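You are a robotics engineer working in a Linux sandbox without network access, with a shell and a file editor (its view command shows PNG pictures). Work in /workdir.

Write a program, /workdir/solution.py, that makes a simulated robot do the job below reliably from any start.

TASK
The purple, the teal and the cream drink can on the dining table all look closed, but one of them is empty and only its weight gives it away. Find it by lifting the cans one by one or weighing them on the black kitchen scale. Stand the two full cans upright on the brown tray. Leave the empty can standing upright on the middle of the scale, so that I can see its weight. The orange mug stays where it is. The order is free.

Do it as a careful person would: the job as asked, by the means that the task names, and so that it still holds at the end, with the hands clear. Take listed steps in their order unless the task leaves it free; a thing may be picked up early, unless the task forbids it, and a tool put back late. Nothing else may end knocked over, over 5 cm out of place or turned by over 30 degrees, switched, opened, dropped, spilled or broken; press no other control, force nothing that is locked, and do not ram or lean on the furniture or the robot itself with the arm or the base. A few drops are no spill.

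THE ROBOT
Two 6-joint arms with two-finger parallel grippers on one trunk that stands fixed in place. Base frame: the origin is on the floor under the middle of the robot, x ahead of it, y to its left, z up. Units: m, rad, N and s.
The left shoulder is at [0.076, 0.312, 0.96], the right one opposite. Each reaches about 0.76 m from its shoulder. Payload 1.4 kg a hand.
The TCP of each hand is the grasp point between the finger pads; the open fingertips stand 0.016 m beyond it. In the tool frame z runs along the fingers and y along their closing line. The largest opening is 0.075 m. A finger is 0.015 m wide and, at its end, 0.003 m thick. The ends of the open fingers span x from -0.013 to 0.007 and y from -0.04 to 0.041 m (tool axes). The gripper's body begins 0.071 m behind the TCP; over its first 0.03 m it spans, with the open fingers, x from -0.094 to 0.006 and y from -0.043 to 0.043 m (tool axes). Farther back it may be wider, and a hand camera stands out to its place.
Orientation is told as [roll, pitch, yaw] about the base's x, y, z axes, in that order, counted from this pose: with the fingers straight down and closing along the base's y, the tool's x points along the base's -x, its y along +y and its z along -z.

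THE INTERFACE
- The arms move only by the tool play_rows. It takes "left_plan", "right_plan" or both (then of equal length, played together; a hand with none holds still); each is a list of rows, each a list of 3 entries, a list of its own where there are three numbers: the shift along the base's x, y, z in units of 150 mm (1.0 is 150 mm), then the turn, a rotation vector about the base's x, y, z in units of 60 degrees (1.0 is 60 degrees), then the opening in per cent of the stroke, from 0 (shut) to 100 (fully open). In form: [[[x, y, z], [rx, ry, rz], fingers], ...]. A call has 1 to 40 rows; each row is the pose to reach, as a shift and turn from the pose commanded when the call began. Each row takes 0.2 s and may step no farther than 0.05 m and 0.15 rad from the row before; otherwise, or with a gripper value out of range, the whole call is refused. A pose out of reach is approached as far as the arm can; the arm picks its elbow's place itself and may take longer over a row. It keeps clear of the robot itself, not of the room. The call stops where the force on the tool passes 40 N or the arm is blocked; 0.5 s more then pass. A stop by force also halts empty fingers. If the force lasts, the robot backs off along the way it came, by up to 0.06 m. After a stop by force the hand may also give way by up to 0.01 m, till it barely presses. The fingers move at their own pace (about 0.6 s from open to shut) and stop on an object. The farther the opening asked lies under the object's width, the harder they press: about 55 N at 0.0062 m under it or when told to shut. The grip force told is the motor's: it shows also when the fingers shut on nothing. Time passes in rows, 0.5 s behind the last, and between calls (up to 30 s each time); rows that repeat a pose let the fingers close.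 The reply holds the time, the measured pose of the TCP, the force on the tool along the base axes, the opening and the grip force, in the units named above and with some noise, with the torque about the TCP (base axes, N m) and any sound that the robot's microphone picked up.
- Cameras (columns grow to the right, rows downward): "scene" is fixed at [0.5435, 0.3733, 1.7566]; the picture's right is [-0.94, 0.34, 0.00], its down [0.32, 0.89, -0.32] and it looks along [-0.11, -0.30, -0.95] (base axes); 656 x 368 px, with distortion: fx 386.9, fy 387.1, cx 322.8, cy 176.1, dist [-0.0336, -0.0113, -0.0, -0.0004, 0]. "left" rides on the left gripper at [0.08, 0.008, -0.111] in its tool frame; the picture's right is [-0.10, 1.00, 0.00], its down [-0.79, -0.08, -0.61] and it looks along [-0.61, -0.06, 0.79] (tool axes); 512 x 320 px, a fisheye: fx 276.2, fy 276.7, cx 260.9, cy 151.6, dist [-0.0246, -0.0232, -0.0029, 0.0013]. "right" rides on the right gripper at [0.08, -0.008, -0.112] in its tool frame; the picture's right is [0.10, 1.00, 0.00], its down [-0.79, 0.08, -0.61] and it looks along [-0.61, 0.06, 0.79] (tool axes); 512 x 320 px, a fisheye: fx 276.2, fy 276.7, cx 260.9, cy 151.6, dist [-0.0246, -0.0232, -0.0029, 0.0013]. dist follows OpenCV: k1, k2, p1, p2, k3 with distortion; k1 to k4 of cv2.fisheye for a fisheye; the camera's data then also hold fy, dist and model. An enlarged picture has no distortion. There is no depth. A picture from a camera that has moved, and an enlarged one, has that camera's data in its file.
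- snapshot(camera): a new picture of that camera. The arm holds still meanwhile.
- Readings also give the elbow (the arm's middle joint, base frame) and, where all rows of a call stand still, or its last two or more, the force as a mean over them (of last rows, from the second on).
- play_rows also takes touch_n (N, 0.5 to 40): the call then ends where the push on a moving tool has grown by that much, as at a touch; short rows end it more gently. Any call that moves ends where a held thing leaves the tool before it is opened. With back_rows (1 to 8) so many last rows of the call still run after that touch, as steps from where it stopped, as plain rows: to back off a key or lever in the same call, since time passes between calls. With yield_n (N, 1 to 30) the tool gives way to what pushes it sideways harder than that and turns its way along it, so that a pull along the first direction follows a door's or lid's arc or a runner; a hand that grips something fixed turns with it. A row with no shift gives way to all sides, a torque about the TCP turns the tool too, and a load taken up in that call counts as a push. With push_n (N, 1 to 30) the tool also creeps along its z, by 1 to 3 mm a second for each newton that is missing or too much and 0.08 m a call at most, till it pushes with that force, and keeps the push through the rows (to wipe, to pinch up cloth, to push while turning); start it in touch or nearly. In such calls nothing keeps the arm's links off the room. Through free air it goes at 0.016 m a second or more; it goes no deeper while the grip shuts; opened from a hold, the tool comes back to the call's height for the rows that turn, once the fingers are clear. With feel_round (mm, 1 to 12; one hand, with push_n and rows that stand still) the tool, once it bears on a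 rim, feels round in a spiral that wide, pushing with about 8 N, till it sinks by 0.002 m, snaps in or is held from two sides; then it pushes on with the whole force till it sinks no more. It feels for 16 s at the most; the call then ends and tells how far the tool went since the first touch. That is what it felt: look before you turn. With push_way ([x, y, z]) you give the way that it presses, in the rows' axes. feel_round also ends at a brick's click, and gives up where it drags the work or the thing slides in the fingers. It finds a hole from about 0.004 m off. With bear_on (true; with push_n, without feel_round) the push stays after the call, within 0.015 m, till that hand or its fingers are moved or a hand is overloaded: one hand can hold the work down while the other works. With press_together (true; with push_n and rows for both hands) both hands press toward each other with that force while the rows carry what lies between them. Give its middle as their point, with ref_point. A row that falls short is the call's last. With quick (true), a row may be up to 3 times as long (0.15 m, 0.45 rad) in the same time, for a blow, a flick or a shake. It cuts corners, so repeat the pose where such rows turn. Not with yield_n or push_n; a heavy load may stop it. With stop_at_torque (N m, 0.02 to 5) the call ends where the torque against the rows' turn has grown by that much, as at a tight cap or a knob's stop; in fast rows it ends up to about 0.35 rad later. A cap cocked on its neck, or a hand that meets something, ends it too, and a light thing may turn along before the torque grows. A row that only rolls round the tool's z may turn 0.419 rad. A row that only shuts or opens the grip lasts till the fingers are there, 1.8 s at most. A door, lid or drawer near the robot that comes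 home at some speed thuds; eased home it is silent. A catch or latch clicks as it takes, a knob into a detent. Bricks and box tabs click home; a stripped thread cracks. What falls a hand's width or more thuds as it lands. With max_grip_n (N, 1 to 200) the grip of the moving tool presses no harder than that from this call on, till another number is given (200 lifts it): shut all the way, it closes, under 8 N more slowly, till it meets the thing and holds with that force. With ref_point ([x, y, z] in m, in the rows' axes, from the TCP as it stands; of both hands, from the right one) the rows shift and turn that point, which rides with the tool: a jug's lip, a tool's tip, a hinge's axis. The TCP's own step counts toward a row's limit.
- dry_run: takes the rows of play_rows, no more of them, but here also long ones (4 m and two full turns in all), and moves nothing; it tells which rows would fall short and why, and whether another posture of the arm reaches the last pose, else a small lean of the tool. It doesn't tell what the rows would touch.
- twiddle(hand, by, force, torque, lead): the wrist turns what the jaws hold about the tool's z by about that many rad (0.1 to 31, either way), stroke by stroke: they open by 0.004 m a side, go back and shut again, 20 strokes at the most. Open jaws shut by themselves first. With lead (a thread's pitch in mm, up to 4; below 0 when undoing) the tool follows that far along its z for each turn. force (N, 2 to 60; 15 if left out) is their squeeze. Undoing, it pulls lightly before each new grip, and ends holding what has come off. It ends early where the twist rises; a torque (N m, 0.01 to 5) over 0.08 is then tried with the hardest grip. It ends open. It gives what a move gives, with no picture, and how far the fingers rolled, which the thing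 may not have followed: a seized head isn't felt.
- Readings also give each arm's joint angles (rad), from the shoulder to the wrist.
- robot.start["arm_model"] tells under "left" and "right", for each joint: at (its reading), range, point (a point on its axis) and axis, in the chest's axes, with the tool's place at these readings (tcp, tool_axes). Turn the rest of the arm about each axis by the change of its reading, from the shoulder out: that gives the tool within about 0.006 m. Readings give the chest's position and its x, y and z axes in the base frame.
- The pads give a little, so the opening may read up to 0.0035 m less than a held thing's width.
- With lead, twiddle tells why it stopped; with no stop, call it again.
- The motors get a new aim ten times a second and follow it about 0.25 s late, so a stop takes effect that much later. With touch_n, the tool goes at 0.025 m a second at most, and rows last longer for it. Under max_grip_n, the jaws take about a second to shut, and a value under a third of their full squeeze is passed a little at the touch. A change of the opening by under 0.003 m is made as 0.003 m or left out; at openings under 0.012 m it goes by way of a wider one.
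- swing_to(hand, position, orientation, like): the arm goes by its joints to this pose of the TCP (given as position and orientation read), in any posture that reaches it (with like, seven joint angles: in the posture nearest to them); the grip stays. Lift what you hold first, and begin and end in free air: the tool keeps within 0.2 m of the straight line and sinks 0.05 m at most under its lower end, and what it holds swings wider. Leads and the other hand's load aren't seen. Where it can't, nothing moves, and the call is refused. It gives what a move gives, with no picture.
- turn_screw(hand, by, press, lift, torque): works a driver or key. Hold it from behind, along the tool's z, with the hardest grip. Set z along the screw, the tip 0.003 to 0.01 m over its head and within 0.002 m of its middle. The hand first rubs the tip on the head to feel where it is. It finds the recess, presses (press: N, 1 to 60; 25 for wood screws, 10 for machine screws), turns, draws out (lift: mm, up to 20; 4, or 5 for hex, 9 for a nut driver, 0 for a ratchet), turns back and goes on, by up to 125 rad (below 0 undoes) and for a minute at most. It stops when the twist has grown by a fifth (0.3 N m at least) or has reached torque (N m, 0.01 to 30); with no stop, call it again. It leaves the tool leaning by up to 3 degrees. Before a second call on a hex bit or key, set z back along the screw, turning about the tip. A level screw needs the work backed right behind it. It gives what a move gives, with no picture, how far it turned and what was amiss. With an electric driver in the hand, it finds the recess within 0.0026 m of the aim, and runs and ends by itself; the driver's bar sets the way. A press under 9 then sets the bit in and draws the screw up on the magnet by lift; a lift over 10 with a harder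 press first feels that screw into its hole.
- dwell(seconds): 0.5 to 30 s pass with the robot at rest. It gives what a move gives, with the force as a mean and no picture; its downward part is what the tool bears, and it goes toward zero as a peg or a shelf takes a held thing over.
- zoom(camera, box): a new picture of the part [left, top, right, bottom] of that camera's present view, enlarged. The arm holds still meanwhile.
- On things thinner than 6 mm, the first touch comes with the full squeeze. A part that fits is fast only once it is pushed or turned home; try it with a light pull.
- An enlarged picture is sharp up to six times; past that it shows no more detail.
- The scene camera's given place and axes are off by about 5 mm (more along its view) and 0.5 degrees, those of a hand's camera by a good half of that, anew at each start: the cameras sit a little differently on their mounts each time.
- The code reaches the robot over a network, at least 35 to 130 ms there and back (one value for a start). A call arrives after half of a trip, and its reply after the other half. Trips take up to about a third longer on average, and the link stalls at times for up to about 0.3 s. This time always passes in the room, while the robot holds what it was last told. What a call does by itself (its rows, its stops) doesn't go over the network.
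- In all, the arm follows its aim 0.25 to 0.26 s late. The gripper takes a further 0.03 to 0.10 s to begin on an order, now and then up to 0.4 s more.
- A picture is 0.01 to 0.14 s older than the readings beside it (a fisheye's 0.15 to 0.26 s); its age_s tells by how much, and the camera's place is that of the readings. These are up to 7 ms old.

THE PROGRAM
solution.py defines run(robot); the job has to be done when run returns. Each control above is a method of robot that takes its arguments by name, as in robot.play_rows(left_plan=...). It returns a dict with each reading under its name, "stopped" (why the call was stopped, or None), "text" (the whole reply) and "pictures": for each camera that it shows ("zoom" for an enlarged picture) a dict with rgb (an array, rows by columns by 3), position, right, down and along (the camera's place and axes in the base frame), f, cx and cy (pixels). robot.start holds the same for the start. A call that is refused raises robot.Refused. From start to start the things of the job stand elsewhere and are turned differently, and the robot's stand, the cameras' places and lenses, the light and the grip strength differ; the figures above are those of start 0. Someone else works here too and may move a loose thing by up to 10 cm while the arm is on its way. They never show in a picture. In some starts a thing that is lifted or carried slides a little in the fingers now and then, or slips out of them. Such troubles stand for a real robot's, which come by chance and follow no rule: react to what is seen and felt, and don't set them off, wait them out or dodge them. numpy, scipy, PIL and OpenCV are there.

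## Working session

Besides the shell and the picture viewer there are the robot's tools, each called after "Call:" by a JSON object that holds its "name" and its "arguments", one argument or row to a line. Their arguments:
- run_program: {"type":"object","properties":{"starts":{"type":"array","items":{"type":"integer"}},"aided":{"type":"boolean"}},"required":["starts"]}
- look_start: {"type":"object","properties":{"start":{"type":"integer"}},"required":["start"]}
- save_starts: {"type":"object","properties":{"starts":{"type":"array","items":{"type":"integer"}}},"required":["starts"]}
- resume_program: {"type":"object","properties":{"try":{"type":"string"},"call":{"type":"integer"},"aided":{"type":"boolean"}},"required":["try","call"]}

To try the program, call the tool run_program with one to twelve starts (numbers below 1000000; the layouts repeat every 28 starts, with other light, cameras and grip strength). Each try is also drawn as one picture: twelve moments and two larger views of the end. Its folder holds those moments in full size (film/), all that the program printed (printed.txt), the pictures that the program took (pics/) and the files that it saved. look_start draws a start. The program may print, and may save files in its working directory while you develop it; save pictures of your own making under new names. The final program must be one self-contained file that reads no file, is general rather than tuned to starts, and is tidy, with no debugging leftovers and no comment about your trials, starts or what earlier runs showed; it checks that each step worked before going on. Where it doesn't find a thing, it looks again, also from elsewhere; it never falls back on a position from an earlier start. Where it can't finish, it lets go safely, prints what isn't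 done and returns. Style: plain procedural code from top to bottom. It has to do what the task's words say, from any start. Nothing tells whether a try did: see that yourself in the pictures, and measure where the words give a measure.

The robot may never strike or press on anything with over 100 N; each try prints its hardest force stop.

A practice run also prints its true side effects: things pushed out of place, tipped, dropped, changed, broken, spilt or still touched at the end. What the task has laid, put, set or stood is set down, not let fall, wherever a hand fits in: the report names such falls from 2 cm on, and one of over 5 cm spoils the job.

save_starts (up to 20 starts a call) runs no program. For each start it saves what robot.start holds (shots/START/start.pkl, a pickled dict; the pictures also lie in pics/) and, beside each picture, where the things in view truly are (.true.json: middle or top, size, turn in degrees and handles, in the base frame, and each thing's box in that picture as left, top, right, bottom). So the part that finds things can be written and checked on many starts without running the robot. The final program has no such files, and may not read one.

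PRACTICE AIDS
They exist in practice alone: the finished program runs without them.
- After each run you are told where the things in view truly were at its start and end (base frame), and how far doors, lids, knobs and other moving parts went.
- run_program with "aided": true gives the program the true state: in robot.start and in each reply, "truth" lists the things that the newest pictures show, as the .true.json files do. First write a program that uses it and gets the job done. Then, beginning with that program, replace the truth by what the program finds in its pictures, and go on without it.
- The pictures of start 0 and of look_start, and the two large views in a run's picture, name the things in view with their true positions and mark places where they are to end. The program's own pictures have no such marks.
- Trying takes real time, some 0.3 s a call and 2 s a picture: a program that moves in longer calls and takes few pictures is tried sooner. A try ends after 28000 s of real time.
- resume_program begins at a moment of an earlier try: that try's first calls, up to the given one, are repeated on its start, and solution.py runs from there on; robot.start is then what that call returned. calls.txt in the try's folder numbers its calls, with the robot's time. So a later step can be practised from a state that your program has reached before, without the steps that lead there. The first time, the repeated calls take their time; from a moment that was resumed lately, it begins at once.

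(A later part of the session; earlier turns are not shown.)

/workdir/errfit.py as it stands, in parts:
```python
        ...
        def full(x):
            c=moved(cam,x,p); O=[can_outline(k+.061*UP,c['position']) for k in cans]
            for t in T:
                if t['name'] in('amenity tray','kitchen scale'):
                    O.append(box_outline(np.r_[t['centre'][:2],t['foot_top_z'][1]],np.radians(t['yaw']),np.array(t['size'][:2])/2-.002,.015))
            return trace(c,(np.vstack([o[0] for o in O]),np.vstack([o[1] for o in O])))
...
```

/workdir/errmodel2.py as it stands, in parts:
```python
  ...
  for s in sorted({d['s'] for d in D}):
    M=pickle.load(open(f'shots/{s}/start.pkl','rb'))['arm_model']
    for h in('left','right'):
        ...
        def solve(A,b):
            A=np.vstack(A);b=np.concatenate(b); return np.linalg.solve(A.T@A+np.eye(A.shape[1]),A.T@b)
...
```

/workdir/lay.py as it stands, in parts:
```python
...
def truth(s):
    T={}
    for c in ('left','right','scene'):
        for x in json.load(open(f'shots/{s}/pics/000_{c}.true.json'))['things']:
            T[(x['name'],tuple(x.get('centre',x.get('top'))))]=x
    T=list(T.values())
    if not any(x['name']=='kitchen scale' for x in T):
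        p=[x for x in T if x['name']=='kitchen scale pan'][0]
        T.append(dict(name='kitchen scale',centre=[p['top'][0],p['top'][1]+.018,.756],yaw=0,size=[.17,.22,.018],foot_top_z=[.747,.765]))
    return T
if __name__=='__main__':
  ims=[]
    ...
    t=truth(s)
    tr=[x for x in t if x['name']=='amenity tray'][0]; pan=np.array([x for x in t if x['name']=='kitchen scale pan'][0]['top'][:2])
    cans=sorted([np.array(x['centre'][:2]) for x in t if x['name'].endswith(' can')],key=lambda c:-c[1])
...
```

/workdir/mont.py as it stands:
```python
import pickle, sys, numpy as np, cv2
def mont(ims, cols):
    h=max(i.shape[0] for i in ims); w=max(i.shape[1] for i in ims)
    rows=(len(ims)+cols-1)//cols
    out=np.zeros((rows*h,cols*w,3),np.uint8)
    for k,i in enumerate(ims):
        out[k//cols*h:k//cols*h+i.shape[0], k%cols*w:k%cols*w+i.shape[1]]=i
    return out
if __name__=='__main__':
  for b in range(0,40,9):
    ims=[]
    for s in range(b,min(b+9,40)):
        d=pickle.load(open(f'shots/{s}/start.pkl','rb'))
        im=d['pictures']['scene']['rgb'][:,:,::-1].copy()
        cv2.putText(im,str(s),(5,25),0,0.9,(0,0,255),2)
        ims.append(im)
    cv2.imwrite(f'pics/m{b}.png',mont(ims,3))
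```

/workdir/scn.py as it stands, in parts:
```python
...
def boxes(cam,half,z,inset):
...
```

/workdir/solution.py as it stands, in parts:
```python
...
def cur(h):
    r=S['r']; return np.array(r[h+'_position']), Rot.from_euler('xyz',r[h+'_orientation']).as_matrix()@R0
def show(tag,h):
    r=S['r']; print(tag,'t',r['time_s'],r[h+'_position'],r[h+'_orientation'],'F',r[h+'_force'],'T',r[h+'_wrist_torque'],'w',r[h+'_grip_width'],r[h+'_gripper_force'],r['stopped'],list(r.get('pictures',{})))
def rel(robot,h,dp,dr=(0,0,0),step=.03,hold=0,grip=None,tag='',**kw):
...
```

```bash
cd /workdir && cat > main.py <<'E'
"""Find the empty drink can, stand it on the scale, and stand the two full cans on the tray."""
import itertools
from types import SimpleNamespace as Record

import cv2
import numpy as np
from scipy.spatial import ConvexHull
from scipy.spatial.transform import Rotation

UP = np.array([0., 0., 1.])

# Sizes of the things (m)
TABLE = .747
CAN_R, CAN_H, LID_R = .033, .122, .0273
TRAY_HALF, TRAY_RIM, TRAY_FLOOR, TRAY_WALL = np.array([.12, .07]), .022, .008, .008
SCALE_HALF, SCALE_TOP = np.array([.11, .085]), .018
DISPLAY_HALF, DISPLAY_AT, PAN_AT = np.array([.013, .03]), .086, -.014

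# The arms (m, rad)
SIDE = {'left': 1, 'right': -1}
UPPER_ARM, FOREARM, FOREARM_BEND, WRIST_LINK = .264, .2522, .24, .074
WRIST = np.array([-.044, 0, -.166])
TRUNK_FRONT, TRUNK_TOP = .15, .93
ERROR_SPREAD = np.r_[np.radians([.6, 1.2, .8, 1.5, 1.3, 2.5]), .011, .011, .008]
LOOK_NOISE = np.array([.002, .002, .002, .008, .008, .008])
HAND_BALLS = np.array([  # x, y, z in tool axes, and radius
    [-.003, .040, .008, .009], [-.010, .048, -.022, .014], [-.020, .052, -.058, .020],
    [-.003, -.040, .008, .009], [-.010, -.048, -.022, .014], [-.020, -.052, -.058, .020],
    [-.020, 0, -.090, .030], [-.044, 0, -.130, .035], [-.044, 0, -.190, .045],
    [.040, 0, -.115, .012], [.087, 0, -.120, .018]])

# Handling (m, rad, N)
GRIP_HEIGHT, GRIP_FORCE = .087, 20
CARRY_HEIGHT = TABLE + .042
CLEAR_HEIGHT = TABLE + .225
TILTS = np.radians(np.arange(25, 76, 5))
SWERVES = np.radians(np.arange(-60, 61, 10))
LEAST_LEEWAY, AMPLE_LEEWAY = .010, .030
HEAVY = 1.8
MOST_ROUNDS = 16


# ---------------------------------------------------------------- geometry

def turn(vector):
    return Rotation.from_rotvec(vector).as_matrix()


def turn_between(new, old):
    return Rotation.from_matrix(new @ np.linalg.inv(old)).as_rotvec()


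def level(angle):
    return np.stack([np.cos(angle), np.sin(angle), np.zeros_like(angle)], -1)


def apart(a, b):
    return np.linalg.norm((np.asarray(a) - b)[..., :2], axis=-1)


def at_height(point, height):
    return np.array([point[0], point[1], height])


def hand_axes(yaw, tilt):
    """Tool axes, as columns, of a hand that faces yaw and is tilted forward from straight down."""
    yaw, tilt = np.broadcast_arrays(np.asarray(yaw, float), np.asarray(tilt, float))
    sin, cos = np.sin(tilt)[..., None], np.cos(tilt)[..., None]
    return np.stack([-cos * level(yaw) - sin * UP, level(yaw + np.pi / 2), sin * level(yaw) - cos * UP], -1)


def box_axes(box):
    return level(np.array([box.yaw, box.yaw + np.pi / 2]))


def inset(box, points):
    """How far the points lie inside the outline of the tray or the scale."""
    return (box.half - np.abs((points - box.centre) @ box_axes(box).T)).min(-1)


def arc_outline(centre, radius, angles):
    """Outlines are rows of a point and the line's direction there."""
    return np.hstack([centre + radius * level(angles), level(angles + np.pi / 2)])


def box_outline(centre, yaw, half, corner=.014, step=.005):
    axes, rows = level(np.array([yaw, yaw + np.pi / 2])), []
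    for k, side in itertools.product((0, 1), (-1, 1)):
        for along in np.arange(corner - half[k], half[k] - corner + 1e-6, step):
            rows.append(np.r_[centre + along * axes[k] + side * half[1 - k] * axes[1 - k], axes[k]])
    return np.array(rows)


def can_outline(foot, eye):
    """The rim, the rings and the two flanks of a standing can, as they show from the eye."""
    top = foot + CAN_H * UP
    bearing = np.arctan2(*(eye - top)[1::-1])
    graze = np.arccos(CAN_R / max(apart(eye, top), CAN_R))
    parts = [arc_outline(top, LID_R, bearing + np.linspace(0, 2 * np.pi, 40, endpoint=False))]
    for depth, radius, count in ((.0085, .0297, 10), (.017, CAN_R, 20), (.106, CAN_R, 14)):
        parts.append(arc_outline(top - depth * UP, radius, bearing + np.linspace(-.85, .85, count) * graze))
    depth = np.r_[np.linspace(.006, .015, 4), np.linspace(.018, .105, 36)][:, None]
    slope = .42 * (depth < .017)
    for out in level(bearing + np.array([-graze, graze])):
        parts.append(np.hstack([top + (CAN_R - (.017 - depth) * slope) * out - depth * UP, UP - slope * out]))
    return np.vstack(parts)


# ---------------------------------------------------------------- pictures

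def project(camera, points):
    offset = np.asarray(points, float) - camera['position']
    x, y, z = offset @ camera['right'], offset @ camera['down'], offset @ camera['along']
    k = camera.get('dist')
    if camera.get('model') == 'fisheye':
        radius = np.maximum(np.hypot(x, y), 1e-9)
        angle = np.minimum(np.arctan2(radius, z), 1.4)
        gain = angle * np.polyval([k[3], k[2], k[1], k[0], 1], angle ** 2) / radius
    else:
        gain = 1 / np.maximum(z, 1e-3)
        if k is not None:
            gain = gain * np.polyval([k[4], k[1], k[0], 1], np.minimum((x * x + y * y) * gain ** 2, 1.6))
    return np.stack([camera['cx'] + camera['f'] * x * gain,
                     camera['cy'] + camera.get('fy', camera['f']) * y * gain], -1)


def in_view(camera, pixels):
    return ((pixels > 2) & (pixels < np.array(camera['rgb'].shape[1::-1]) - 3)).all(-1)


def camera_axes(camera):
    return np.stack([camera['right'], camera['down'], camera['along']], -1)


def displaced(camera, motion, pivot):
    """The camera after a shift (motion[:3]) and a turn about the pivot (motion[3:])."""
    rotation = turn(motion[3:6])
    right, down, along = (rotation @ camera_axes(camera)).T
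    position = pivot + rotation @ (camera['position'] - pivot) + motion[:3]
    return dict(camera, position=position, right=right, down=down, along=along)


def sample(image, pixels):
    grid = np.asarray(pixels, np.float32).reshape(-1, pixels.shape[-2], 2)
    return cv2.remap(image, grid, None, cv2.INTER_LINEAR).reshape(pixels.shape[:-1] + image.shape[2:])


def edges_of(rgb):
    """Per pixel: the squared colour gradient, and its direction as a vector of twice the angle."""
    lab = cv2.cvtColor(rgb.astype(np.float32) / 255, cv2.COLOR_RGB2Lab) * np.float32([1, 2, 2])
    lab = cv2.GaussianBlur(lab, (0, 0), .8)
    gx, gy = cv2.Sobel(lab, -1, 1, 0) / 8, cv2.Sobel(lab, -1, 0, 1) / 8
    xx, yy, xy = (gx * gx).sum(-1), (gy * gy).sum(-1), (gx * gy).sum(-1)
    return np.dstack([xx + yy, xx - yy, 2 * xy])


def directions(edges):
    return edges[..., 1:] / (edges[..., :1] + 4)


def doubled(normals):
    return np.stack([normals[:, 0] ** 2 - normals[:, 1] ** 2, 2 * normals[:, 0] * normals[:, 1]], -1)


def trace(camera, outline):
    """Pixels and normals of an outline in the picture."""
    pixels = project(camera, outline[:, :3])
    along = project(camera, outline[:, :3] + 1e-4 * outline[:, 3:]) - pixels
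    along /= np.maximum(np.linalg.norm(along, axis=-1, keepdims=True), 1e-12)
    return pixels, along[:, ::-1] * [-1, 1]


def support(camera, edges, outline):
    """The share of an outline that edges in the picture bear out."""
    pixels, normals = trace(camera, outline)
    total = (directions(sample(edges, pixels)) * doubled(normals)).sum()
    return total / max(in_view(camera, pixels).sum(), .5 * len(pixels))


def snap_to_edges(edges, curve, values, spread, reaches):
    """Adjust the values until curve(values) lies on edges, searching so many pixels to each side."""
    values = np.array(values, float)
    for reach in reaches:
        pixels, normals = curve(values)
        offsets = np.arange(-reach, reach + .01, .5)
        found = sample(edges, pixels[:, None] + offsets[None, :, None] * normals[:, None])
        across = np.maximum((found[..., 1:] * doubled(normals)[:, None]).sum(-1), 0)
        peak = (across >= np.roll(across, 1, 1)) & (across > np.roll(across, -1, 1))
        merit = peak * across / (found[..., 0] + 4) * (1 + np.log1p(across / 9) / 4) * np.exp(-(offsets / reach) ** 2)
        row, best = np.arange(len(pixels)), merit[:, 1:-1].argmax(1) + 1
        before, on, after = (np.sqrt(across[row, best + k]) for k in (-1, 0, 1))
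        gaps = offsets[best] + np.clip((after - before) / np.maximum(2 * on - before - after, 1e-6), -1, 1) / 4
        slopes = np.stack([((curve(values + 1e-3 * nudge)[0] - pixels) * normals).sum(-1) / 1e-3
                           for nudge in np.diag(spread)], -1)
        step = np.zeros(len(values))
        for _ in range(4):
            weight = merit[row, best] / (1 + ((gaps - slopes @ step) / (reach / 4 + .2)) ** 2) / 4
            step = np.linalg.solve(slopes.T @ (weight[:, None] * slopes) + np.eye(len(values)),
                                   slopes.T @ (weight * gaps) - values / spread)
        values += step * spread
    return values


def top_view(camera, centre, half, pixel, yaw=0.):
    """A level patch of the room, redrawn as from straight above, and the place of each pixel."""
    ahead, left = np.meshgrid(np.arange(-half[0], half[0], pixel), np.arange(-half[1], half[1], pixel))
    places = centre + ahead[..., None] * level(yaw) + left[..., None] * level(yaw + np.pi / 2)
    pixels = project(camera, places).astype(np.float32)
    return cv2.remap(camera['rgb'], pixels, None, cv2.INTER_CUBIC, borderMode=cv2.BORDER_REPLICATE), places


def match(field, outline, pixel):
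    """For each pixel of a top view, how well a level outline fits when centred there."""
    radius = int(np.abs(outline[:, :2]).max() / pixel) + 2
    stencil = np.zeros((2 * radius + 1, 2 * radius + 1, 2), np.float32)
    column, row = np.round(outline[:, :2].T / pixel).astype(int) + radius
    np.add.at(stencil, (row, column), -doubled(outline[:, 3:]) / len(outline))
    return sum(cv2.filter2D(field[..., k], -1, stencil[..., k], borderType=cv2.BORDER_CONSTANT) for k in (0, 1))


def search_cans(camera, centre, half):
    """Standing cans within a level patch, best first, as (support, foot)."""
    view, places = top_view(camera, centre + CAN_H * UP, np.add(half, CAN_R), .0015)
    lid = arc_outline(0 * UP, LID_R - .0005, np.linspace(0, 2 * np.pi, 120, endpoint=False))
    fit = match(directions(edges_of(view)), lid, .0015)
    edges = edges_of(camera['rgb'])

    def outline(foot):
        return can_outline(foot, camera['position'])

    feet = places[(fit == cv2.dilate(fit, np.ones((7, 7)))) & (fit > .35)] - CAN_H * UP
    found = []
    for foot in sorted(feet, key=lambda foot: -support(camera, edges, outline(foot)))[:15]:
        shift = snap_to_edges(edges, lambda shift: trace(camera, outline(foot + np.r_[shift, 0])),
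                              [0, 0], np.array([.003, .003]), (3, 2, 2))
        foot = foot + np.r_[shift, 0]
        found.append((support(camera, edges, outline(foot)), foot))
    kept = []
    for score, foot in sorted(found, key=lambda item: -item[0]):
        if all(apart(foot, other) > 1.8 * CAN_R for _, other in kept):
            kept.append((score, foot))
    return kept


def search_box(camera, centre, half, box_half, height):
    """The best fitting rectangle of that size within a level patch."""
    view, places = top_view(camera, at_height(centre, height), np.add(half, box_half[0]), .002)
    field = cv2.GaussianBlur(directions(edges_of(view)), (0, 0), 1.)
    best = Record(score=-1)
    for yaw in np.radians(np.arange(0, 180, 3)):
        fit = match(field, box_outline(0 * UP, yaw, box_half - .002, step=.002), .002)
        if fit.max() > best.score:
            best = Record(score=fit.max(), centre=places.reshape(-1, 3)[fit.argmax()], yaw=yaw, half=box_half)
    return best


def align_to_can(camera, edges, foot, pivot):
    """The motion of a hand camera about the pivot under which the can fits its picture best."""
    top = foot + CAN_H * UP
    view = (top - camera['position']) / np.linalg.norm(top - camera['position'])
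    side = np.cross(view, UP) / np.linalg.norm(view[:2])
    field = cv2.GaussianBlur(directions(edges), (0, 0), .8)
    shifts = np.array(list(itertools.product(np.arange(-56., 57, 2), repeat=2)))
    outline, guesses = can_outline(foot, camera['position']), []
    for nearer, roll, dip in itertools.product(np.arange(-.024, .025, .008), (-.07, 0, .07), (-.06, 0, .06)):
        guess = displaced(camera, np.r_[nearer * view, roll * view + dip * side], top)
        pixels, normals = trace(guess, outline)
        fit = (sample(field, pixels + shifts[:, None]) * doubled(normals)).sum((1, 2))
        guesses.append((fit.max(), guess, shifts[fit.argmax()]))
    results = []
    for _, guess, shift in sorted(guesses, key=lambda item: -item[0])[:6]:
        axes = camera_axes(guess)[:, :2]
        swing = [project(displaced(guess, np.r_[0, 0, 0, 1e-3 * axis], guess['position']), top) for axis in axes.T]
        angles = np.linalg.solve((swing - project(guess, top)).T / 1e-3, shift)
        guess = displaced(guess, np.r_[0, 0, 0, axes @ angles], guess['position'])
        rotation = turn_between(camera_axes(guess), camera_axes(camera))
        motion = np.r_[guess['position'] - pivot - turn(rotation) @ (camera['position'] - pivot), rotation]
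        results.append(refine_view(camera, edges, motion, pivot, [foot], [], (5, 4, 3, 2, 2)))
    return max(results, key=lambda item: item[0])


def refine_view(camera, edges, motion, pivot, feet, boxes, reaches):
    """Refine that motion on the outlines of cans and boxes. Gives the first can's support and the motion."""
    rims = [box_outline(box.centre, box.yaw, box.half - .002) for box in boxes]

    def curve(motion):
        moved = displaced(camera, motion, pivot)
        return trace(moved, np.vstack([can_outline(foot, moved['position']) for foot in feet] + rims))

    motion = snap_to_edges(edges, curve, motion, np.repeat([.015, .07], 3), reaches)
    moved = displaced(camera, motion, pivot)
    return support(moved, edges, can_outline(feet[0], moved['position'])), motion


# ---------------------------------------------------------------- the arms

def arm_base(hand):
    return np.array([.06, .3 * SIDE[hand], .96])


def bearing_of(hand, points):
    offset = points - arm_base(hand)
    return np.arctan2(offset[..., 1], offset[..., 0])


def posture(hand, position, axes):
    """For hand poses: how small joint turns move the hand, and how far (m) the arm is from its limits."""
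    wrist, fingers = position + axes @ WRIST, axes[..., 2]
    bearing = bearing_of(hand, wrist)
    out, side = level(bearing), level(bearing + np.pi / 2)
    pitch = np.arctan2((fingers * out).sum(-1), -fingers[..., 2])
    link = np.sin(pitch)[..., None] * out - np.cos(pitch)[..., None] * UP
    shoulder, knuckle = arm_base(hand) + .02 * out, wrist - WRIST_LINK * link
    ahead, above = ((knuckle - shoulder) * out).sum(-1), (knuckle - shoulder)[..., 2]
    span = np.hypot(ahead, above)
    opening = np.arccos(np.clip((UPPER_ARM ** 2 + span ** 2 - FOREARM ** 2) / (2 * UPPER_ARM * span), -1, 1))
    lean = np.arctan2(ahead, above) - opening
    elbow = shoulder + UPPER_ARM * (np.sin(lean)[..., None] * out + np.cos(lean)[..., None] * UP)
    rise = np.arctan2((knuckle - elbow)[..., 2], ((knuckle - elbow) * out).sum(-1))
    bend = np.pi / 2 - pitch + rise - FOREARM_BEND
    leeway = np.min([UPPER_ARM + FOREARM - span, span - .10, .2 * (1.536 - np.abs(bend)), .2 * (lean + 1.3),
                     .2 * (.9 - np.abs((fingers * side).sum(-1))), apart(wrist, arm_base(hand)) - .10], 0)
    joints = [(arm_base(hand), UP + 0 * out), (shoulder, side), (elbow, side), (knuckle, side),
              (wrist, np.cross(side, link)), (wrist, fingers)]
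    return np.stack([np.concatenate([np.cross(axis, position - point), axis], -1) for point, axis in joints], -1), leeway


def read_pose(reading, hand):
    axes = Rotation.from_euler('xyz', reading[hand + '_orientation']).as_matrix() @ hand_axes(0, 0)
    return np.array(reading[hand + '_position']), axes


def error_map(job, hand, position, axes):
    """How joint offsets and a shift of the base displace the hand from the pose that the motors read."""
    effect = posture(hand, position, axes)[0]
    effect[..., :3, :] -= posture(hand, *read_pose(job.robot.start, hand))[0][:3]
    return np.concatenate([effect, np.broadcast_to(np.eye(6, 3), effect.shape[:-1] + (3,))], -1)


def misplacement(job, hand, position, axes):
    return error_map(job, hand, position, axes) @ job.arms[hand].errors


def calibrate(arm):
    """Estimate the arm's errors from all that its camera has measured so far."""
    effects = np.vstack([effect / LOOK_NOISE[:, None] * ERROR_SPREAD for effect, _ in arm.looks])
    measured = np.concatenate([motion / LOOK_NOISE for _, motion in arm.looks])
    arm.errors = ERROR_SPREAD * np.linalg.solve(effects.T @ effects + np.eye(len(ERROR_SPREAD)), effects.T @ measured)


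def true_pose(job, hand):
    position, axes = read_pose(job.reading, hand)
    error = misplacement(job, hand, position, axes)
    return position + error[:3], turn(error[3:]) @ axes


def play(job, hand, steps, **options):
    """Play rows of shift and turn (m, rad). Tells whether the call was stopped."""
    rows = [[list(step[:3] / .15), list(step[3:] / (np.pi / 3)), job.arms[hand].opening] for step in steps]
    job.reading = job.robot.play_rows(**{hand + '_plan': rows}, **options)
    return job.reading['stopped']


def move(job, hand, poses, pace=.03, rest=0, **options):
    """Take the hand through the given true poses. A stop is a setback unless a touch is awaited."""
    origin, origin_axes = read_pose(job.reading, hand)
    steps = [np.zeros(6)]
    for position, axes in poses:
        error = misplacement(job, hand, position, axes)
        error = misplacement(job, hand, position - error[:3], turn(-error[3:]) @ axes)
        goal = np.r_[position - error[:3] - origin, turn_between(turn(-error[3:]) @ axes, origin_axes)]
        change = goal - steps[-1]
        count = int(max(np.linalg.norm(change[:3]) / pace, np.linalg.norm(change[3:]) / .12)) + 1
        steps += list(np.linspace(steps[-1], goal, count + 1)[1:])
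    stopped = play(job, hand, (steps[1:] + [steps[-1]] * rest)[:40], **options)
    if stopped and 'touch_n' not in options:
        raise RuntimeError(f'the {hand} arm was stopped: {stopped}')
    return stopped


def settle(job, hand, position, axes, pace=.02):
    """Move to a pose, and make up for what the soft joints leave undone."""
    for _ in range(3):
        move(job, hand, [(position, axes)], pace)
        miss = true_pose(job, hand)[0] - position
        if apart(miss, 0) < .003 and abs(miss[2]) < .004:
            break


def set_fingers(job, hand, opening):
    job.arms[hand].opening = opening
    play(job, hand, [np.zeros(6)] * 4, max_grip_n=GRIP_FORCE)


def holds_can(job, hand):
    return job.arms[hand].opening == 0 and job.reading[hand + '_grip_width'] > 1.4 * LID_R


def drawn_in(hand, bearing):
    return at_height(arm_base(hand) + .29 * level(bearing), TABLE + .28), hand_axes(bearing, .35)


def swing(job, hand, bearing):
    """Draw the empty hand in, high over the table, and swing it to that bearing."""
    start = bearing_of(hand, true_pose(job, hand)[0])
    move(job, hand, [drawn_in(hand, start)], .04)
    move(job, hand, [drawn_in(hand, b) for b in np.linspace(start, bearing, int(abs(bearing - start) / .23) + 2)], .04)


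def park(job, hand):
    """Put the arm out to its side, where it hides nothing from the scene camera."""
    if not job.arms[hand].parked:
        swing(job, hand, .95 * SIDE[hand])
        job.arms[hand].parked = True


# ---------------------------------------------------------------- looking

def zoom_on(job, centre, half):
    """An enlarged scene picture of a box-shaped piece of the room."""
    scene = job.robot.start['pictures']['scene']
    pixels = project(scene, centre + np.array(list(itertools.product((-1, 1), repeat=3))) * half)
    size = np.array(scene['rgb'].shape[1::-1])
    low = np.clip(pixels.min(0), 0, size - 40)
    high = np.clip(pixels.max(0), low + 40, size)
    return job.robot.zoom(camera='scene', box=[int(v) for v in (*low, *high)])['pictures']['zoom']


def floor_at(job, point):
    if inset(job.tray, point) > 0:
        return TABLE + TRAY_FLOOR
    return TABLE + SCALE_TOP if inset(job.scale, point) > 0 else TABLE


def on_floor(job, camera, foot):
    """Slide a can that was seen at a guessed height along its line of sight, onto what it stands on."""
    sight = foot + CAN_H * UP - camera['position']
    return foot + sight * (floor_at(job, foot) - foot[2]) / sight[2]


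def face_display(job, scale):
    """Turn the scale's axes so that the first points at its display."""
    camera = zoom_on(job, scale.centre, [.12, .12, 0])
    fits = []
    for yaw in (scale.yaw, scale.yaw + np.pi):
        view, _ = top_view(camera, scale.centre + DISPLAY_AT * level(yaw), DISPLAY_HALF + .01, .0007, yaw)
        outline = box_outline(0 * UP, 0., DISPLAY_HALF, corner=.002, step=.0007)
        fits.append(match(cv2.GaussianBlur(directions(edges_of(view)), (0, 0), 1.), outline, .0007).max())
    scale.yaw += np.pi * np.argmax(fits)
    job.note('display', fits)


def survey(job):
    """Find the scale, the tray and the cans with the scene camera."""
    scene = job.robot.snapshot(camera='scene')['pictures']['scene']
    middle, half = np.array([.56, .02, TABLE]), (.34, .38)
    scale = search_box(scene, middle, half, SCALE_HALF, TABLE + SCALE_TOP)
    tray = search_box(scene, middle, half, TRAY_HALF, TABLE + TRAY_RIM)
    job.note('boxes', scale, tray)
    if min(scale.score, tray.score) < .5 or apart(scale.centre, tray.centre) < .14:
        raise RuntimeError('the scale and the tray were not both seen')
    if job.scale is None or apart(scale.centre, job.scale.centre) > .006:
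        face_display(job, scale)
        job.scale = scale
    job.tray = tray
    feet = []
    for score0, foot in search_cans(scene, middle, half)[:7]:
        if len(feet) < len(job.cans):
            foot = on_floor(job, scene, foot)
            close = zoom_on(job, foot + CAN_H / 2 * UP, [.06, .06, .06])
            for score, foot in search_cans(close, foot, (.01, .01))[:1]:
                job.note('can', score0, score, foot)
                if score > .55:
                    feet.append(foot)
    if len(feet) < len(job.cans):
        raise RuntimeError(f'only {len(feet)} standing cans were seen')
    if job.cans[0].foot is None:
        feet.sort(key=lambda foot: -foot[1])
    else:
        known = np.array([can.foot for can in job.cans])
        feet = min(itertools.permutations(feet), key=lambda order: np.sqrt(apart(order, known)).sum())
    for can, foot in zip(job.cans, feet):
        can.foot = foot
    corners = [box.centre + (box.half - .03) * signs @ box_axes(box)
               for box in (job.tray, job.scale) for signs in itertools.product((-1, 1), repeat=2)]
    job.table_points += feet if isinstance(feet, list) else list(feet)
    job.table_points += corners


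def hand_picture(job, hand):
    """A picture from the hand, with the camera put where it is believed to be truly."""
    camera = job.robot.snapshot(camera=hand)['pictures'][hand]
    position, axes = read_pose(job.reading, hand)
    return displaced(camera, misplacement(job, hand, position, axes), position)


def sight_can(job, hand, can):
    """Measure a standing can with the hand camera, which also calibrates the arm. Gives the can's foot."""
    arm = job.arms[hand]
    camera = hand_picture(job, hand)
    edges, pivot = edges_of(camera['rgb']), true_pose(job, hand)[0]
    score, motion = align_to_can(camera, edges, can.foot, pivot)
    job.note('sight', hand, score, motion)
    if score < .5:
        raise RuntimeError('the can is not where it was seen')
    feet = [can.foot] + [other.foot for other in job.cans if other is not can]
    _, motion = refine_view(camera, edges, motion, pivot, feet, [job.tray, job.scale], (12, 10, 8, 6, 5, 4, 3, 2))
    score, close = refine_view(camera, edges, motion, pivot, [can.foot], [], (3, 2, 2))
    grip = can.foot + GRIP_HEIGHT * UP
    in_hand = true_pose(job, hand)[1].T @ turn(-close[3:]) @ (grip - pivot - close[:3])
    effect = error_map(job, hand, *read_pose(job.reading, hand))
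    arm.looks.append((effect, effect @ arm.errors + motion))
    calibrate(arm)
    position, axes = true_pose(job, hand)
    job.note('sighted', hand, score, motion, close, position + axes @ in_hand - grip, arm.errors)
    return position + axes @ in_hand - GRIP_HEIGHT * UP


def sight_held_can(job, hand, expected):
    """Where the foot of the held can is, in tool axes, and which way its axis points."""
    camera = hand_picture(job, hand)
    position, axes = true_pose(job, hand)
    foot = position + axes @ expected
    score, motion = align_to_can(camera, edges_of(camera['rgb']), foot, position)
    seen = axes.T @ turn(-motion[3:]) @ (foot - position - motion[:3])
    job.note('held', hand, score, motion, seen - expected)
    return seen if score > .45 else expected


def read_display(job):
    centre = job.scale.centre + DISPLAY_AT * level(job.scale.yaw)
    camera = zoom_on(job, centre, [.04, .04, 0])
    job.note('reading', camera, centre, job.scale.yaw)
    return None


# ---------------------------------------------------------------- planning

def can_gap(points, feet):
    """The least distance from points to the cans with those feet."""
    gaps = [np.full(points.shape[:-1], 1.)]
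    for foot in feet:
        beside, above = apart(points, foot) - CAN_R, points[..., 2] - foot[2] - CAN_H
        gaps.append(np.hypot(np.maximum(beside, 0), np.maximum(above, 0)) + np.minimum(np.maximum(beside, above), 0))
    return np.min(gaps, 0)


def leeway(job, hand, position, axes, others):
    """For hand poses: the least of the arm's room to its limits and the hand's to cans, table and trunk."""
    position = position + 0 * axes[..., 0]
    axes = axes + 0 * position[..., None]
    reach = posture(hand, position - misplacement(job, hand, position, axes)[..., :3], axes)[1]
    balls = position[..., None, :] + HAND_BALLS[:, :3] @ np.swapaxes(axes, -1, -2)
    trunk = np.maximum(balls[..., 0] - TRUNK_FRONT, balls[..., 2] - TRUNK_TOP)
    room = np.min([can_gap(balls, others), balls[..., 2] - TABLE - TRAY_RIM, trunk], 0) - HAND_BALLS[:, 3]
    return np.minimum(reach, room.min(-1))


def way_in(grip, axes):
    """The hand's places on its way to a grip: high above, two for looking, and the grip itself."""
    fingers = axes[..., 2]
    far = grip - .09 * fingers + .015 * UP
    high = far + np.maximum(CLEAR_HEIGHT - far[..., 2:], 0) * UP
    return [high, far, grip - .055 * fingers, grip + 0 * fingers]


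def rate_grips(job, hand, feet, others):
    """For cans at those feet and for each tilt: the merit of the best grip, and its yaw."""
    grips = np.asarray(feet)[:, None, None] + GRIP_HEIGHT * UP
    yaws = bearing_of(hand, grips) + SWERVES + 0 * TILTS[:, None]
    axes = hand_axes(yaws, TILTS[:, None])
    places = way_in(grips, axes) + [grips + .04 * UP]
    room = np.min([leeway(job, hand, place, axes, others) for place in places], 0)
    merit = np.minimum(room, AMPLE_LEEWAY) - .003 * SWERVES ** 2 - .004 * (TILTS[:, None] - .75) ** 2
    return merit.max(-1), np.take_along_axis(yaws, merit.argmax(-1)[..., None], -1)[..., 0]


def tray_spots(job, others):
    """Places on the tray and the room around them. A first can leaves room on its near side for a second."""
    offsets = np.array(list(itertools.product(np.arange(-.07, .0701, .005), (-.012, 0, .012))))
    spots = at_height(job.tray.centre, TABLE + TRAY_FLOOR) + offsets @ box_axes(job.tray)
    room = np.minimum(inset(job.tray, spots) - TRAY_WALL, can_gap(spots, others)) - CAN_R
    if not any(inset(job.tray, foot) > 0 for foot in others):
        pairs = np.minimum(apart(spots[:, None], spots) - 2 * CAN_R, room)
        room = np.minimum(room, np.where(spots[:, :1] > spots[:, 0], pairs, -1).max(1))
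    return spots[room > .005], room[room > .005]


def scale_spots(job, others):
    spots = job.scale.centre + PAN_AT * level(np.array([job.scale.yaw]))
    return spots, can_gap(spots, others) - CAN_R


def over_table(job, points):
    """How far the points lie within the part of the table top that things were seen to stand on."""
    sides = ConvexHull(np.array(job.table_points)[:, :2]).equations
    return -(points[..., :2] @ sides[:, :2].T + sides[:, 2]).max(-1)


def table_spots(job, others):
    spots = np.array(list(itertools.product(np.arange(.3, .6, .02), np.arange(-.3, .3, .02), [TABLE])))
    room = np.min([can_gap(spots, others), -inset(job.tray, spots), -inset(job.scale, spots)], 0) - CAN_R
    room = np.minimum(room, over_table(job, spots) + .02)
    return spots[room > .012], room[room > .012]


def rate_spots(job, hand, spots, room, others):
    """For each spot and tilt: the merit of setting a can down there, and the hand's yaw."""
    merit, yaws = rate_grips(job, hand, spots, others)
    return np.minimum(merit, room[:, None]) + .05 * (merit + room[:, None] - 2 * AMPLE_LEEWAY), yaws


def goals_for(job, can, goal):
    """Spots to take the can to: those of the goal, and spots on the table from which an arm could go on."""
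    others = [other.foot for other in job.cans if other is not can]
    spots, room = (tray_spots if goal == 'tray' else scale_spots)(job, others)
    halts, halt_room = table_spots(job, others)
    onward = np.full(len(halts), -1.)
    for hand in SIDE:
        if len(spots) and len(halts):
            there = rate_spots(job, hand, spots, room, others)[0].max(0)
            onward = np.maximum(onward, np.minimum(rate_grips(job, hand, halts, others)[0], there).max(1))
    far_enough = apart(halts, can.foot) > .04
    halt_room = np.minimum(halt_room, onward)[far_enough] - .012
    return np.vstack([spots, halts[far_enough]]), np.r_[room, halt_room], others


def plan_transfer(job, can, goal, hands):
    """The best hand, tilt and yaw with which to take the can up for that goal."""
    spots, room, others = goals_for(job, can, goal)
    plans = []
    for hand in hands:
        here, yaws = rate_grips(job, hand, [can.foot], others)
        there = rate_spots(job, hand, spots, room, others)[0].max(0)
        merit = np.minimum(here[0], there) + .05 * (here[0] + there - 2 * AMPLE_LEEWAY)
        k = merit.argmax()
        plans.append(Record(can=can, goal=goal, hand=hand, tilt=TILTS[k], yaw=yaws[0, k], merit=merit[k]))
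    return max(plans, key=lambda plan: plan.merit)


def plan_route(job, hand, start, end, tilt, others):
    """A way for the held can, as rows of x, y and yaw, low over the table and round the other cans."""
    middle = (start + end) / 2
    bends = middle + list(itertools.product(np.arange(-.2, .21, .025), np.arange(-.2, .21, .025), (0, -.4, .4)))
    share = np.linspace(0, 1, 9)[:, None, None]
    routes = np.concatenate([start + share * (bends - start), bends + share[1:] * (end - bends)]).swapaxes(0, 1)
    feet = routes * [1, 1, 0] + CARRY_HEIGHT * UP
    room = np.minimum(leeway(job, hand, feet + GRIP_HEIGHT * UP, hand_axes(routes[..., 2], tilt), others),
                      can_gap(feet, others) - CAN_R)
    room = np.minimum(room, over_table(job, feet) + AMPLE_LEEWAY)[:, 1:-1]
    length = np.linalg.norm(np.diff(routes, axis=1) * [1, 1, .1], axis=-1).sum(1)
    merit = np.minimum(room.min(1), .04) + .3 * np.minimum(room, .05).mean(1) - .04 * length
    return routes[merit.argmax()], room[merit.argmax()].min()


# ---------------------------------------------------------------- handling

def take_up(job, plan):
    """Come up to the can under the hand camera's eye, and grip it."""
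    hand, can = plan.hand, plan.can
    axes = hand_axes(plan.yaw, plan.tilt)
    high, far, _, _ = way_in(can.foot + GRIP_HEIGHT * UP, axes)
    job.arms[hand].parked = False
    swing(job, hand, bearing_of(hand, high))
    move(job, hand, [(high, axes)], .035)
    move(job, hand, [(far, axes)], .02, rest=1)
    foot = sight_can(job, hand, can)
    better = plan_transfer(job, can, plan.goal, [hand])
    job.note('replan', better.tilt, better.yaw, better.merit)
    if abs(better.tilt - plan.tilt) < .1 and abs(better.yaw - plan.yaw) < .2:
        plan.tilt, plan.yaw = better.tilt, better.yaw
    axes = hand_axes(plan.yaw, plan.tilt)
    settle(job, hand, way_in(foot + GRIP_HEIGHT * UP, axes)[2], axes)
    grip = sight_can(job, hand, can) + GRIP_HEIGHT * UP
    for back in (.035, 0):
        if move(job, hand, [(grip - back * axes[:, 2], axes)], .005, touch_n=12):
            raise RuntimeError('the fingers met something on their way to the can')
    job.note('at grip', hand, true_pose(job, hand)[0] - grip)
    set_fingers(job, hand, 0)
    if not holds_can(job, hand):
        raise RuntimeError('the fingers shut on nothing')
    position, axes = true_pose(job, hand)
    return axes.T @ (grip - GRIP_HEIGHT * UP - position)


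def heft(job, hand, axes):
    """Lift the can and feel its weight. Joint friction drops out of the mean of an upward and a downward move."""
    start = true_pose(job, hand)[0]
    forces = []
    for height, rest in ((.03, 0), (.045, 5), (.025, 5)):
        move(job, hand, [(start + height * UP, axes)], .01, rest)
        forces.append(job.reading[hand + '_force'][2])
        job.note('heft', hand, job.reading, true_pose(job, hand)[0] - start)
    return -np.mean(forces[1:])


def carry(job, hand, held, spot, yaw, tilt, others):
    """Carry the can to just above the spot, minding that it stays in the fingers."""
    position, axes = true_pose(job, hand)
    start = np.r_[(position + axes @ held)[:2], np.arctan2(-axes[0, 1], axes[1, 1])]
    route, room = plan_route(job, hand, start, np.r_[spot[:2], yaw], tilt, others)
    job.note('route', route, room)
    height = CARRY_HEIGHT if room > .005 else TABLE + CAN_H + .06
    for stretch in (route[:1], route[1:5], route[5:9], route[9:13], route[13:]):
        held = sight_held_can(job, hand, held)
        frames = hand_axes(stretch[:, 2], tilt)
        move(job, hand, [(at_height(place, height) - axes @ held, axes) for place, axes in zip(stretch, frames)], .02)
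        job.note('carried', hand, true_pose(job, hand)[0] + true_pose(job, hand)[1] @ held - at_height(stretch[-1], height))
        if not holds_can(job, hand):
            raise RuntimeError('the can slipped out of the fingers')
    return sight_held_can(job, hand, held)


def set_down(job, hand, held, spot, axes):
    """Lower the can till it stands, let go and withdraw."""
    grip = spot - axes @ held
    settle(job, hand, grip + .014 * UP, axes, .01)
    for depth in (.012, .02):
        stopped = move(job, hand, [(grip - depth * UP, axes)], .003, touch_n=5)
        job.note('touch', hand, stopped, true_pose(job, hand)[0] - grip, job.reading)
        if stopped:
            break
    withdraw(job, hand)


def withdraw(job, hand):
    """Open the fingers, and go back along them and up."""
    set_fingers(job, hand, 100)
    position, axes = true_pose(job, hand)
    high, far, near, _ = way_in(position, axes)
    move(job, hand, [(near, axes)], .01)
    move(job, hand, [(far, axes), (high, axes)], .025)


def transfer(job, plan):
    """Take the can up, feel its weight, and stand it where it belongs or on its way there."""
    hand, can = plan.hand, plan.can
    held = take_up(job, plan)
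    can.felt.append(heft(job, hand, hand_axes(plan.yaw, plan.tilt)))
    spots, room, others = goals_for(job, can, goal_of(job, can))
    merit, yaws = rate_spots(job, hand, spots, room, others)
    tilt = np.abs(TILTS - plan.tilt).argmin()
    best = merit[:, tilt].argmax()
    job.note('spot', spots[best], merit[best, tilt], can.felt)
    held = carry(job, hand, held, spots[best], yaws[best, tilt], plan.tilt, others)
    can.foot = spots[best]
    set_down(job, hand, held, spots[best], hand_axes(yaws[best, tilt], plan.tilt))


# ---------------------------------------------------------------- the job

def goal_of(job, can):
    """'scale' for the can that is most likely the empty one, else 'tray'."""
    def weight(can):
        if can.shown is not None:
            return 100 if can.shown == 'full' else -100
        return np.mean(can.felt) - HEAVY if can.felt else 0

    unweighed = [other for other in job.cans if weight(other) == 0]
    if len(unweighed) == len(job.cans):
        return 'tray'
    return 'scale' if can is min(job.cans, key=weight) else 'tray'


def in_place(job, can):
    if goal_of(job, can) == 'tray':
        return inset(job.tray, can.foot) > CAN_R + .003
    return apart(can.foot, scale_spots(job, [])[0][0]) < .015


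def run(robot):
    job = Record(robot=robot, reading=robot.start, tray=None, scale=None, table_points=[], note=getattr(robot, 'note'),
                 cans=[Record(foot=None, felt=[], shown=None) for _ in range(3)],
                 arms={hand: Record(opening=100, parked=False, looks=[], errors=0 * ERROR_SPREAD) for hand in SIDE})
    for _ in range(MOST_ROUNDS):
        try:
            for hand in SIDE:
                park(job, hand)
            survey(job)
            for can in job.cans:
                if inset(job.scale, can.foot) > CAN_R and can.shown is None:
                    can.shown = read_display(job)
            plans = [plan_transfer(job, can, goal_of(job, can), SIDE) for can in job.cans if not in_place(job, can)]
            job.note('plans', [(p.hand, p.goal, p.tilt, p.yaw, p.merit) for p in plans])
            if not plans:
                print('Done.')
                return
            transfer(job, max(plans, key=lambda plan: min(plan.merit, LEAST_LEEWAY)))
        except RuntimeError as setback:
            print(setback)
            job.note('setback', str(setback))
            for hand in SIDE:
                if not job.arms[hand].parked:
                    withdraw(job, hand)
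E
cat > dbg.py <<'E'


# ================= practice wrapper
_run = run
def run(robot):
    import pickle, traceback, copy
    log = []
    class Spy:
        start = robot.start
        Refused = robot.Refused
        def note(self, *a): log.append(('note', copy.deepcopy(a)))
        def __getattr__(self, name):
            def call(**kw):
                r = getattr(robot, name)(**kw); log.append((name, kw, r)); return r
            return call
    log.append(('start', {}, robot.start))
    try: _run(Spy())
    except Exception: print(traceback.format_exc()[-900:])
    finally: pickle.dump(log, open('log.pkl', 'wb'))
E
cat main.py dbg.py > solution.py
cat > offl.py <<'E'
import time,sys,numpy as np
from main import *
from lay import truth
import pickle
np.set_printoptions(precision=3,suppress=True,linewidth=170)
def mk(s):
    T=truth(s); g=lambda n:[x for x in T if x['name']==n][0]
    tr,sc=g('amenity tray'),g('kitchen scale')
    job=Record(robot=Record(start=pickle.load(open(f'shots/{s}/start.pkl','rb'))),table_points=[],note=lambda *a:0,
      tray=Record(centre=at_height(tr['centre'],.769),yaw=np.radians(tr['yaw']),half=TRAY_HALF),scale=Record(centre=at_height(sc['centre'],.765),yaw=np.pi/2,half=SCALE_HALF),
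      cans=[Record(foot=at_height(x['centre'],TABLE),felt=[],shown=None) for x in sorted([x for x in T if x['name'].endswith(' can')],key=lambda x:-x['centre'][1])],
      arms={h:Record(opening=100,parked=False,looks=[],errors=0*ERROR_SPREAD) for h in SIDE})
    job.table_points=[c.foot for c in job.cans]+[b.centre+(b.half-.03)*sg@box_axes(b) for b in(job.tray,job.scale) for sg in itertools.product((-1,1),repeat=2)]
    return job
if __name__=='__main__':
  E=int(sys.argv[1])
  for s in range(28):
    job=mk(s); o=f'{s:2}'; t=time.time()
    for _ in range(7):
        plans=[plan_transfer(job,c,goal_of(job,c),SIDE) for c in job.cans if not in_place(job,c)]
        if not plans: break
        p=max(plans,key=lambda p:min(p.merit,LEAST_LEEWAY)); can=p.can; i=[c is can for c in job.cans].index(True)
        can.felt.append(0.1 if i==E else 3.4)
        spots,room,others=goals_for(job,can,goal_of(job,can)); merit,yaws=rate_spots(job,p.hand,spots,room,others); k=np.abs(TILTS-p.tilt).argmin(); b=merit[:,k].argmax()
        route,rm=plan_route(job,p.hand,np.r_[can.foot[:2],p.yaw],np.r_[spots[b][:2],yaws[b,k]],p.tilt,others)
        o+=' | %d%s>%s t%2.0f y%3.0f/%3.0f m%2.0f/%2.0f r%2.0f'%(i,p.hand[0],{.747:'-',.755:'T',.765:'S'}[round(spots[b][2],3)],np.degrees(p.tilt),np.degrees(p.yaw-bearing_of(p.hand,can.foot)),np.degrees(yaws[b,k]-bearing_of(p.hand,spots[b])),p.merit*1e3,merit[b,k]*1e3,rm*1e3)
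        can.foot=spots[b]
    print(o,'%.0fs'%(time.time()-t))
E
python offl.py 1
```

```text
 0 | 0l>T t50 y  0/  0 m29/29 r41 | 1r>S t45 y  0/ 20 m30/34 r21 | 2l>T t45 y  0/  0 m29/29 r40 6s
 1 | 0l>T t60 y-20/  0 m18/18 r36 | 1r>S t40 y-10/  0 m30/39 r40 | 2l>T t45 y  0/ 10 m18/18 r42 8s
 2 | 0l>T t60 y  0/  0 m23/24 r40 | 1r>S t45 y-30/  0 m29/34 r20 | 2l>T t45 y  0/ 10 m23/24 r40 4s
 3 | 0l>T t55 y-20/  0 m29/29 r40 | 1r>S t45 y-10/ 20 m30/33 r22 | 2l>T t45 y  0/  0 m29/29 r41 4s
 4 | 0l>T t50 y-40/  0 m28/29 r41 | 1l>S t50 y-20/  0 m30/38 r43 | 2l>T t40 y  0/  0 m29/29 r45 7s
 5 | 0l>T t50 y  0/  0 m29/29 r40 | 1r>S t30 y  0/  0 m30/39 r49 | 2l>T t45 y  0/  0 m29/29 r42 8s
 6 | 0l>T t60 y  0/  0 m26/26 r44 | 1r>S t45 y  0/ 20 m30/32 r21 | 2l>T t45 y  0/  0 m29/29 r44 4s
 7 | 0l>T t65 y  0/  0 m 5/ 7 r32 | 1r>S t45 y  0/ 20 m30/34 r27 | 2l>T t65 y  0/ 30 m10/11 r39 4s
 8 | 0l>T t40 y-20/  0 m29/29 r41 | 1r>S t45 y  0/  0 m30/37 r42 | 2l>T t45 y  0/  0 m29/29 r40 6s
 9 | 0l>T t60 y-30/  0 m11/12 r36 | 1r>S t45 y  0/  0 m30/33 r22 | 2l>T t45 y  0/ 10 m12/13 r45 7s
10 | 0l>T t60 y-30/  0 m21/21 r40 | 1r>S t45 y 10/  0 m30/37 r40 | 2l>T t45 y  0/  0 m23/24 r42 7s
11 | 0l>T t50 y-20/  0 m29/29 r40 | 1r>S t25 y 20/  0 m27/28 r40 | 2l>T t45 y  0/  0 m29/29 r47 7s
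12 | 0l>T t45 y-20/  0 m29/29 r30 | 1l>S t50 y-30/  0 m29/36 r40 | 2l>T t45 y  0/  0 m29/29 r41 3s
13 | 0l>T t30 y-10/  0 m29/29 r42 | 1r>S t45 y-10/  0 m30/37 r45 | 2l>T t45 y  0/  0 m29/29 r40 5s
14 | 0l>T t65 y-30/  0 m16/20 r40 | 1r>S t40 y  0/  0 m30/36 r31 | 2l>T t45 y  0/  0 m23/24 r46 6s
15 | 0l>T t55 y  0/  0 m29/29 r38 | 1r>S t45 y  0/ 20 m30/32 r20 | 2l>T t45 y  0/  0 m29/29 r41 3s
16 | 0l>T t45 y-20/  0 m29/29 r40 | 1r>S t35 y 20/  0 m30/39 r60 | 2l>T t45 y  0/  0 m29/29 r44 6s
17 | 0l>T t40 y-20/  0 m29/29 r40 | 1r>S t30 y 30/  0 m29/32 r41 | 2l>T t45 y  0/ 20 m29/29 r44 5s
18 | 0l>T t55 y-30/  0 m29/29 r42 | 1l>S t60 y-20/  0 m29/36 r40 | 2l>T t45 y  0/  0 m29/29 r45 6s
19 | 0l>T t45 y-20/  0 m29/29 r39 | 1r>S t45 y  0/ 20 m30/32 r23 | 2l>T t45 y  0/  0 m29/29 r42 5s
20 | 0l>T t50 y-40/  0 m27/27 r34 | 1r>S t45 y-10/  0 m30/38 r47 | 2l>T t45 y  0/  0 m29/29 r46 7s
21 | 0l>T t55 y-10/  0 m29/29 r41 | 1r>S t45 y  0/ 20 m30/32 r22 | 2l>T t45 y  0/  0 m29/29 r42 8s
22 | 0l>T t40 y-10/  0 m29/29 r40 | 1r>S t45 y-10/  0 m30/38 r50 | 2l>T t45 y  0/  0 m29/29 r40 6s
23 | 0l>T t45 y-30/  0 m29/29 r41 | 1l>S t50 y  0/  0 m30/38 r53 | 2l>T t45 y  0/  0 m29/29 r41 6s
24 | 0l>T t50 y-40/  0 m27/28 r40 | 1r>S t45 y  0/ 10 m30/36 r39 | 2l>T t45 y  0/  0 m29/29 r47 7s
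25 | 0l>T t55 y  0/  0 m29/29 r41 | 1r>S t45 y 10/  0 m30/38 r35 | 2l>T t45 y  0/  0 m29/29 r50 6s
26 | 0l>T t45 y  0/  0 m29/29 r42 | 1r>S t45 y  0/ 10 m30/33 r21 | 2l>T t45 y  0/  0 m29/29 r40 3s
27 | 0l>T t55 y-40/  0 m22/24 r37 | 1r>S t45 y  0/ 10 m30/36 r40 | 2l>T t45 y  0/  0 m23/24 r44 4s
```

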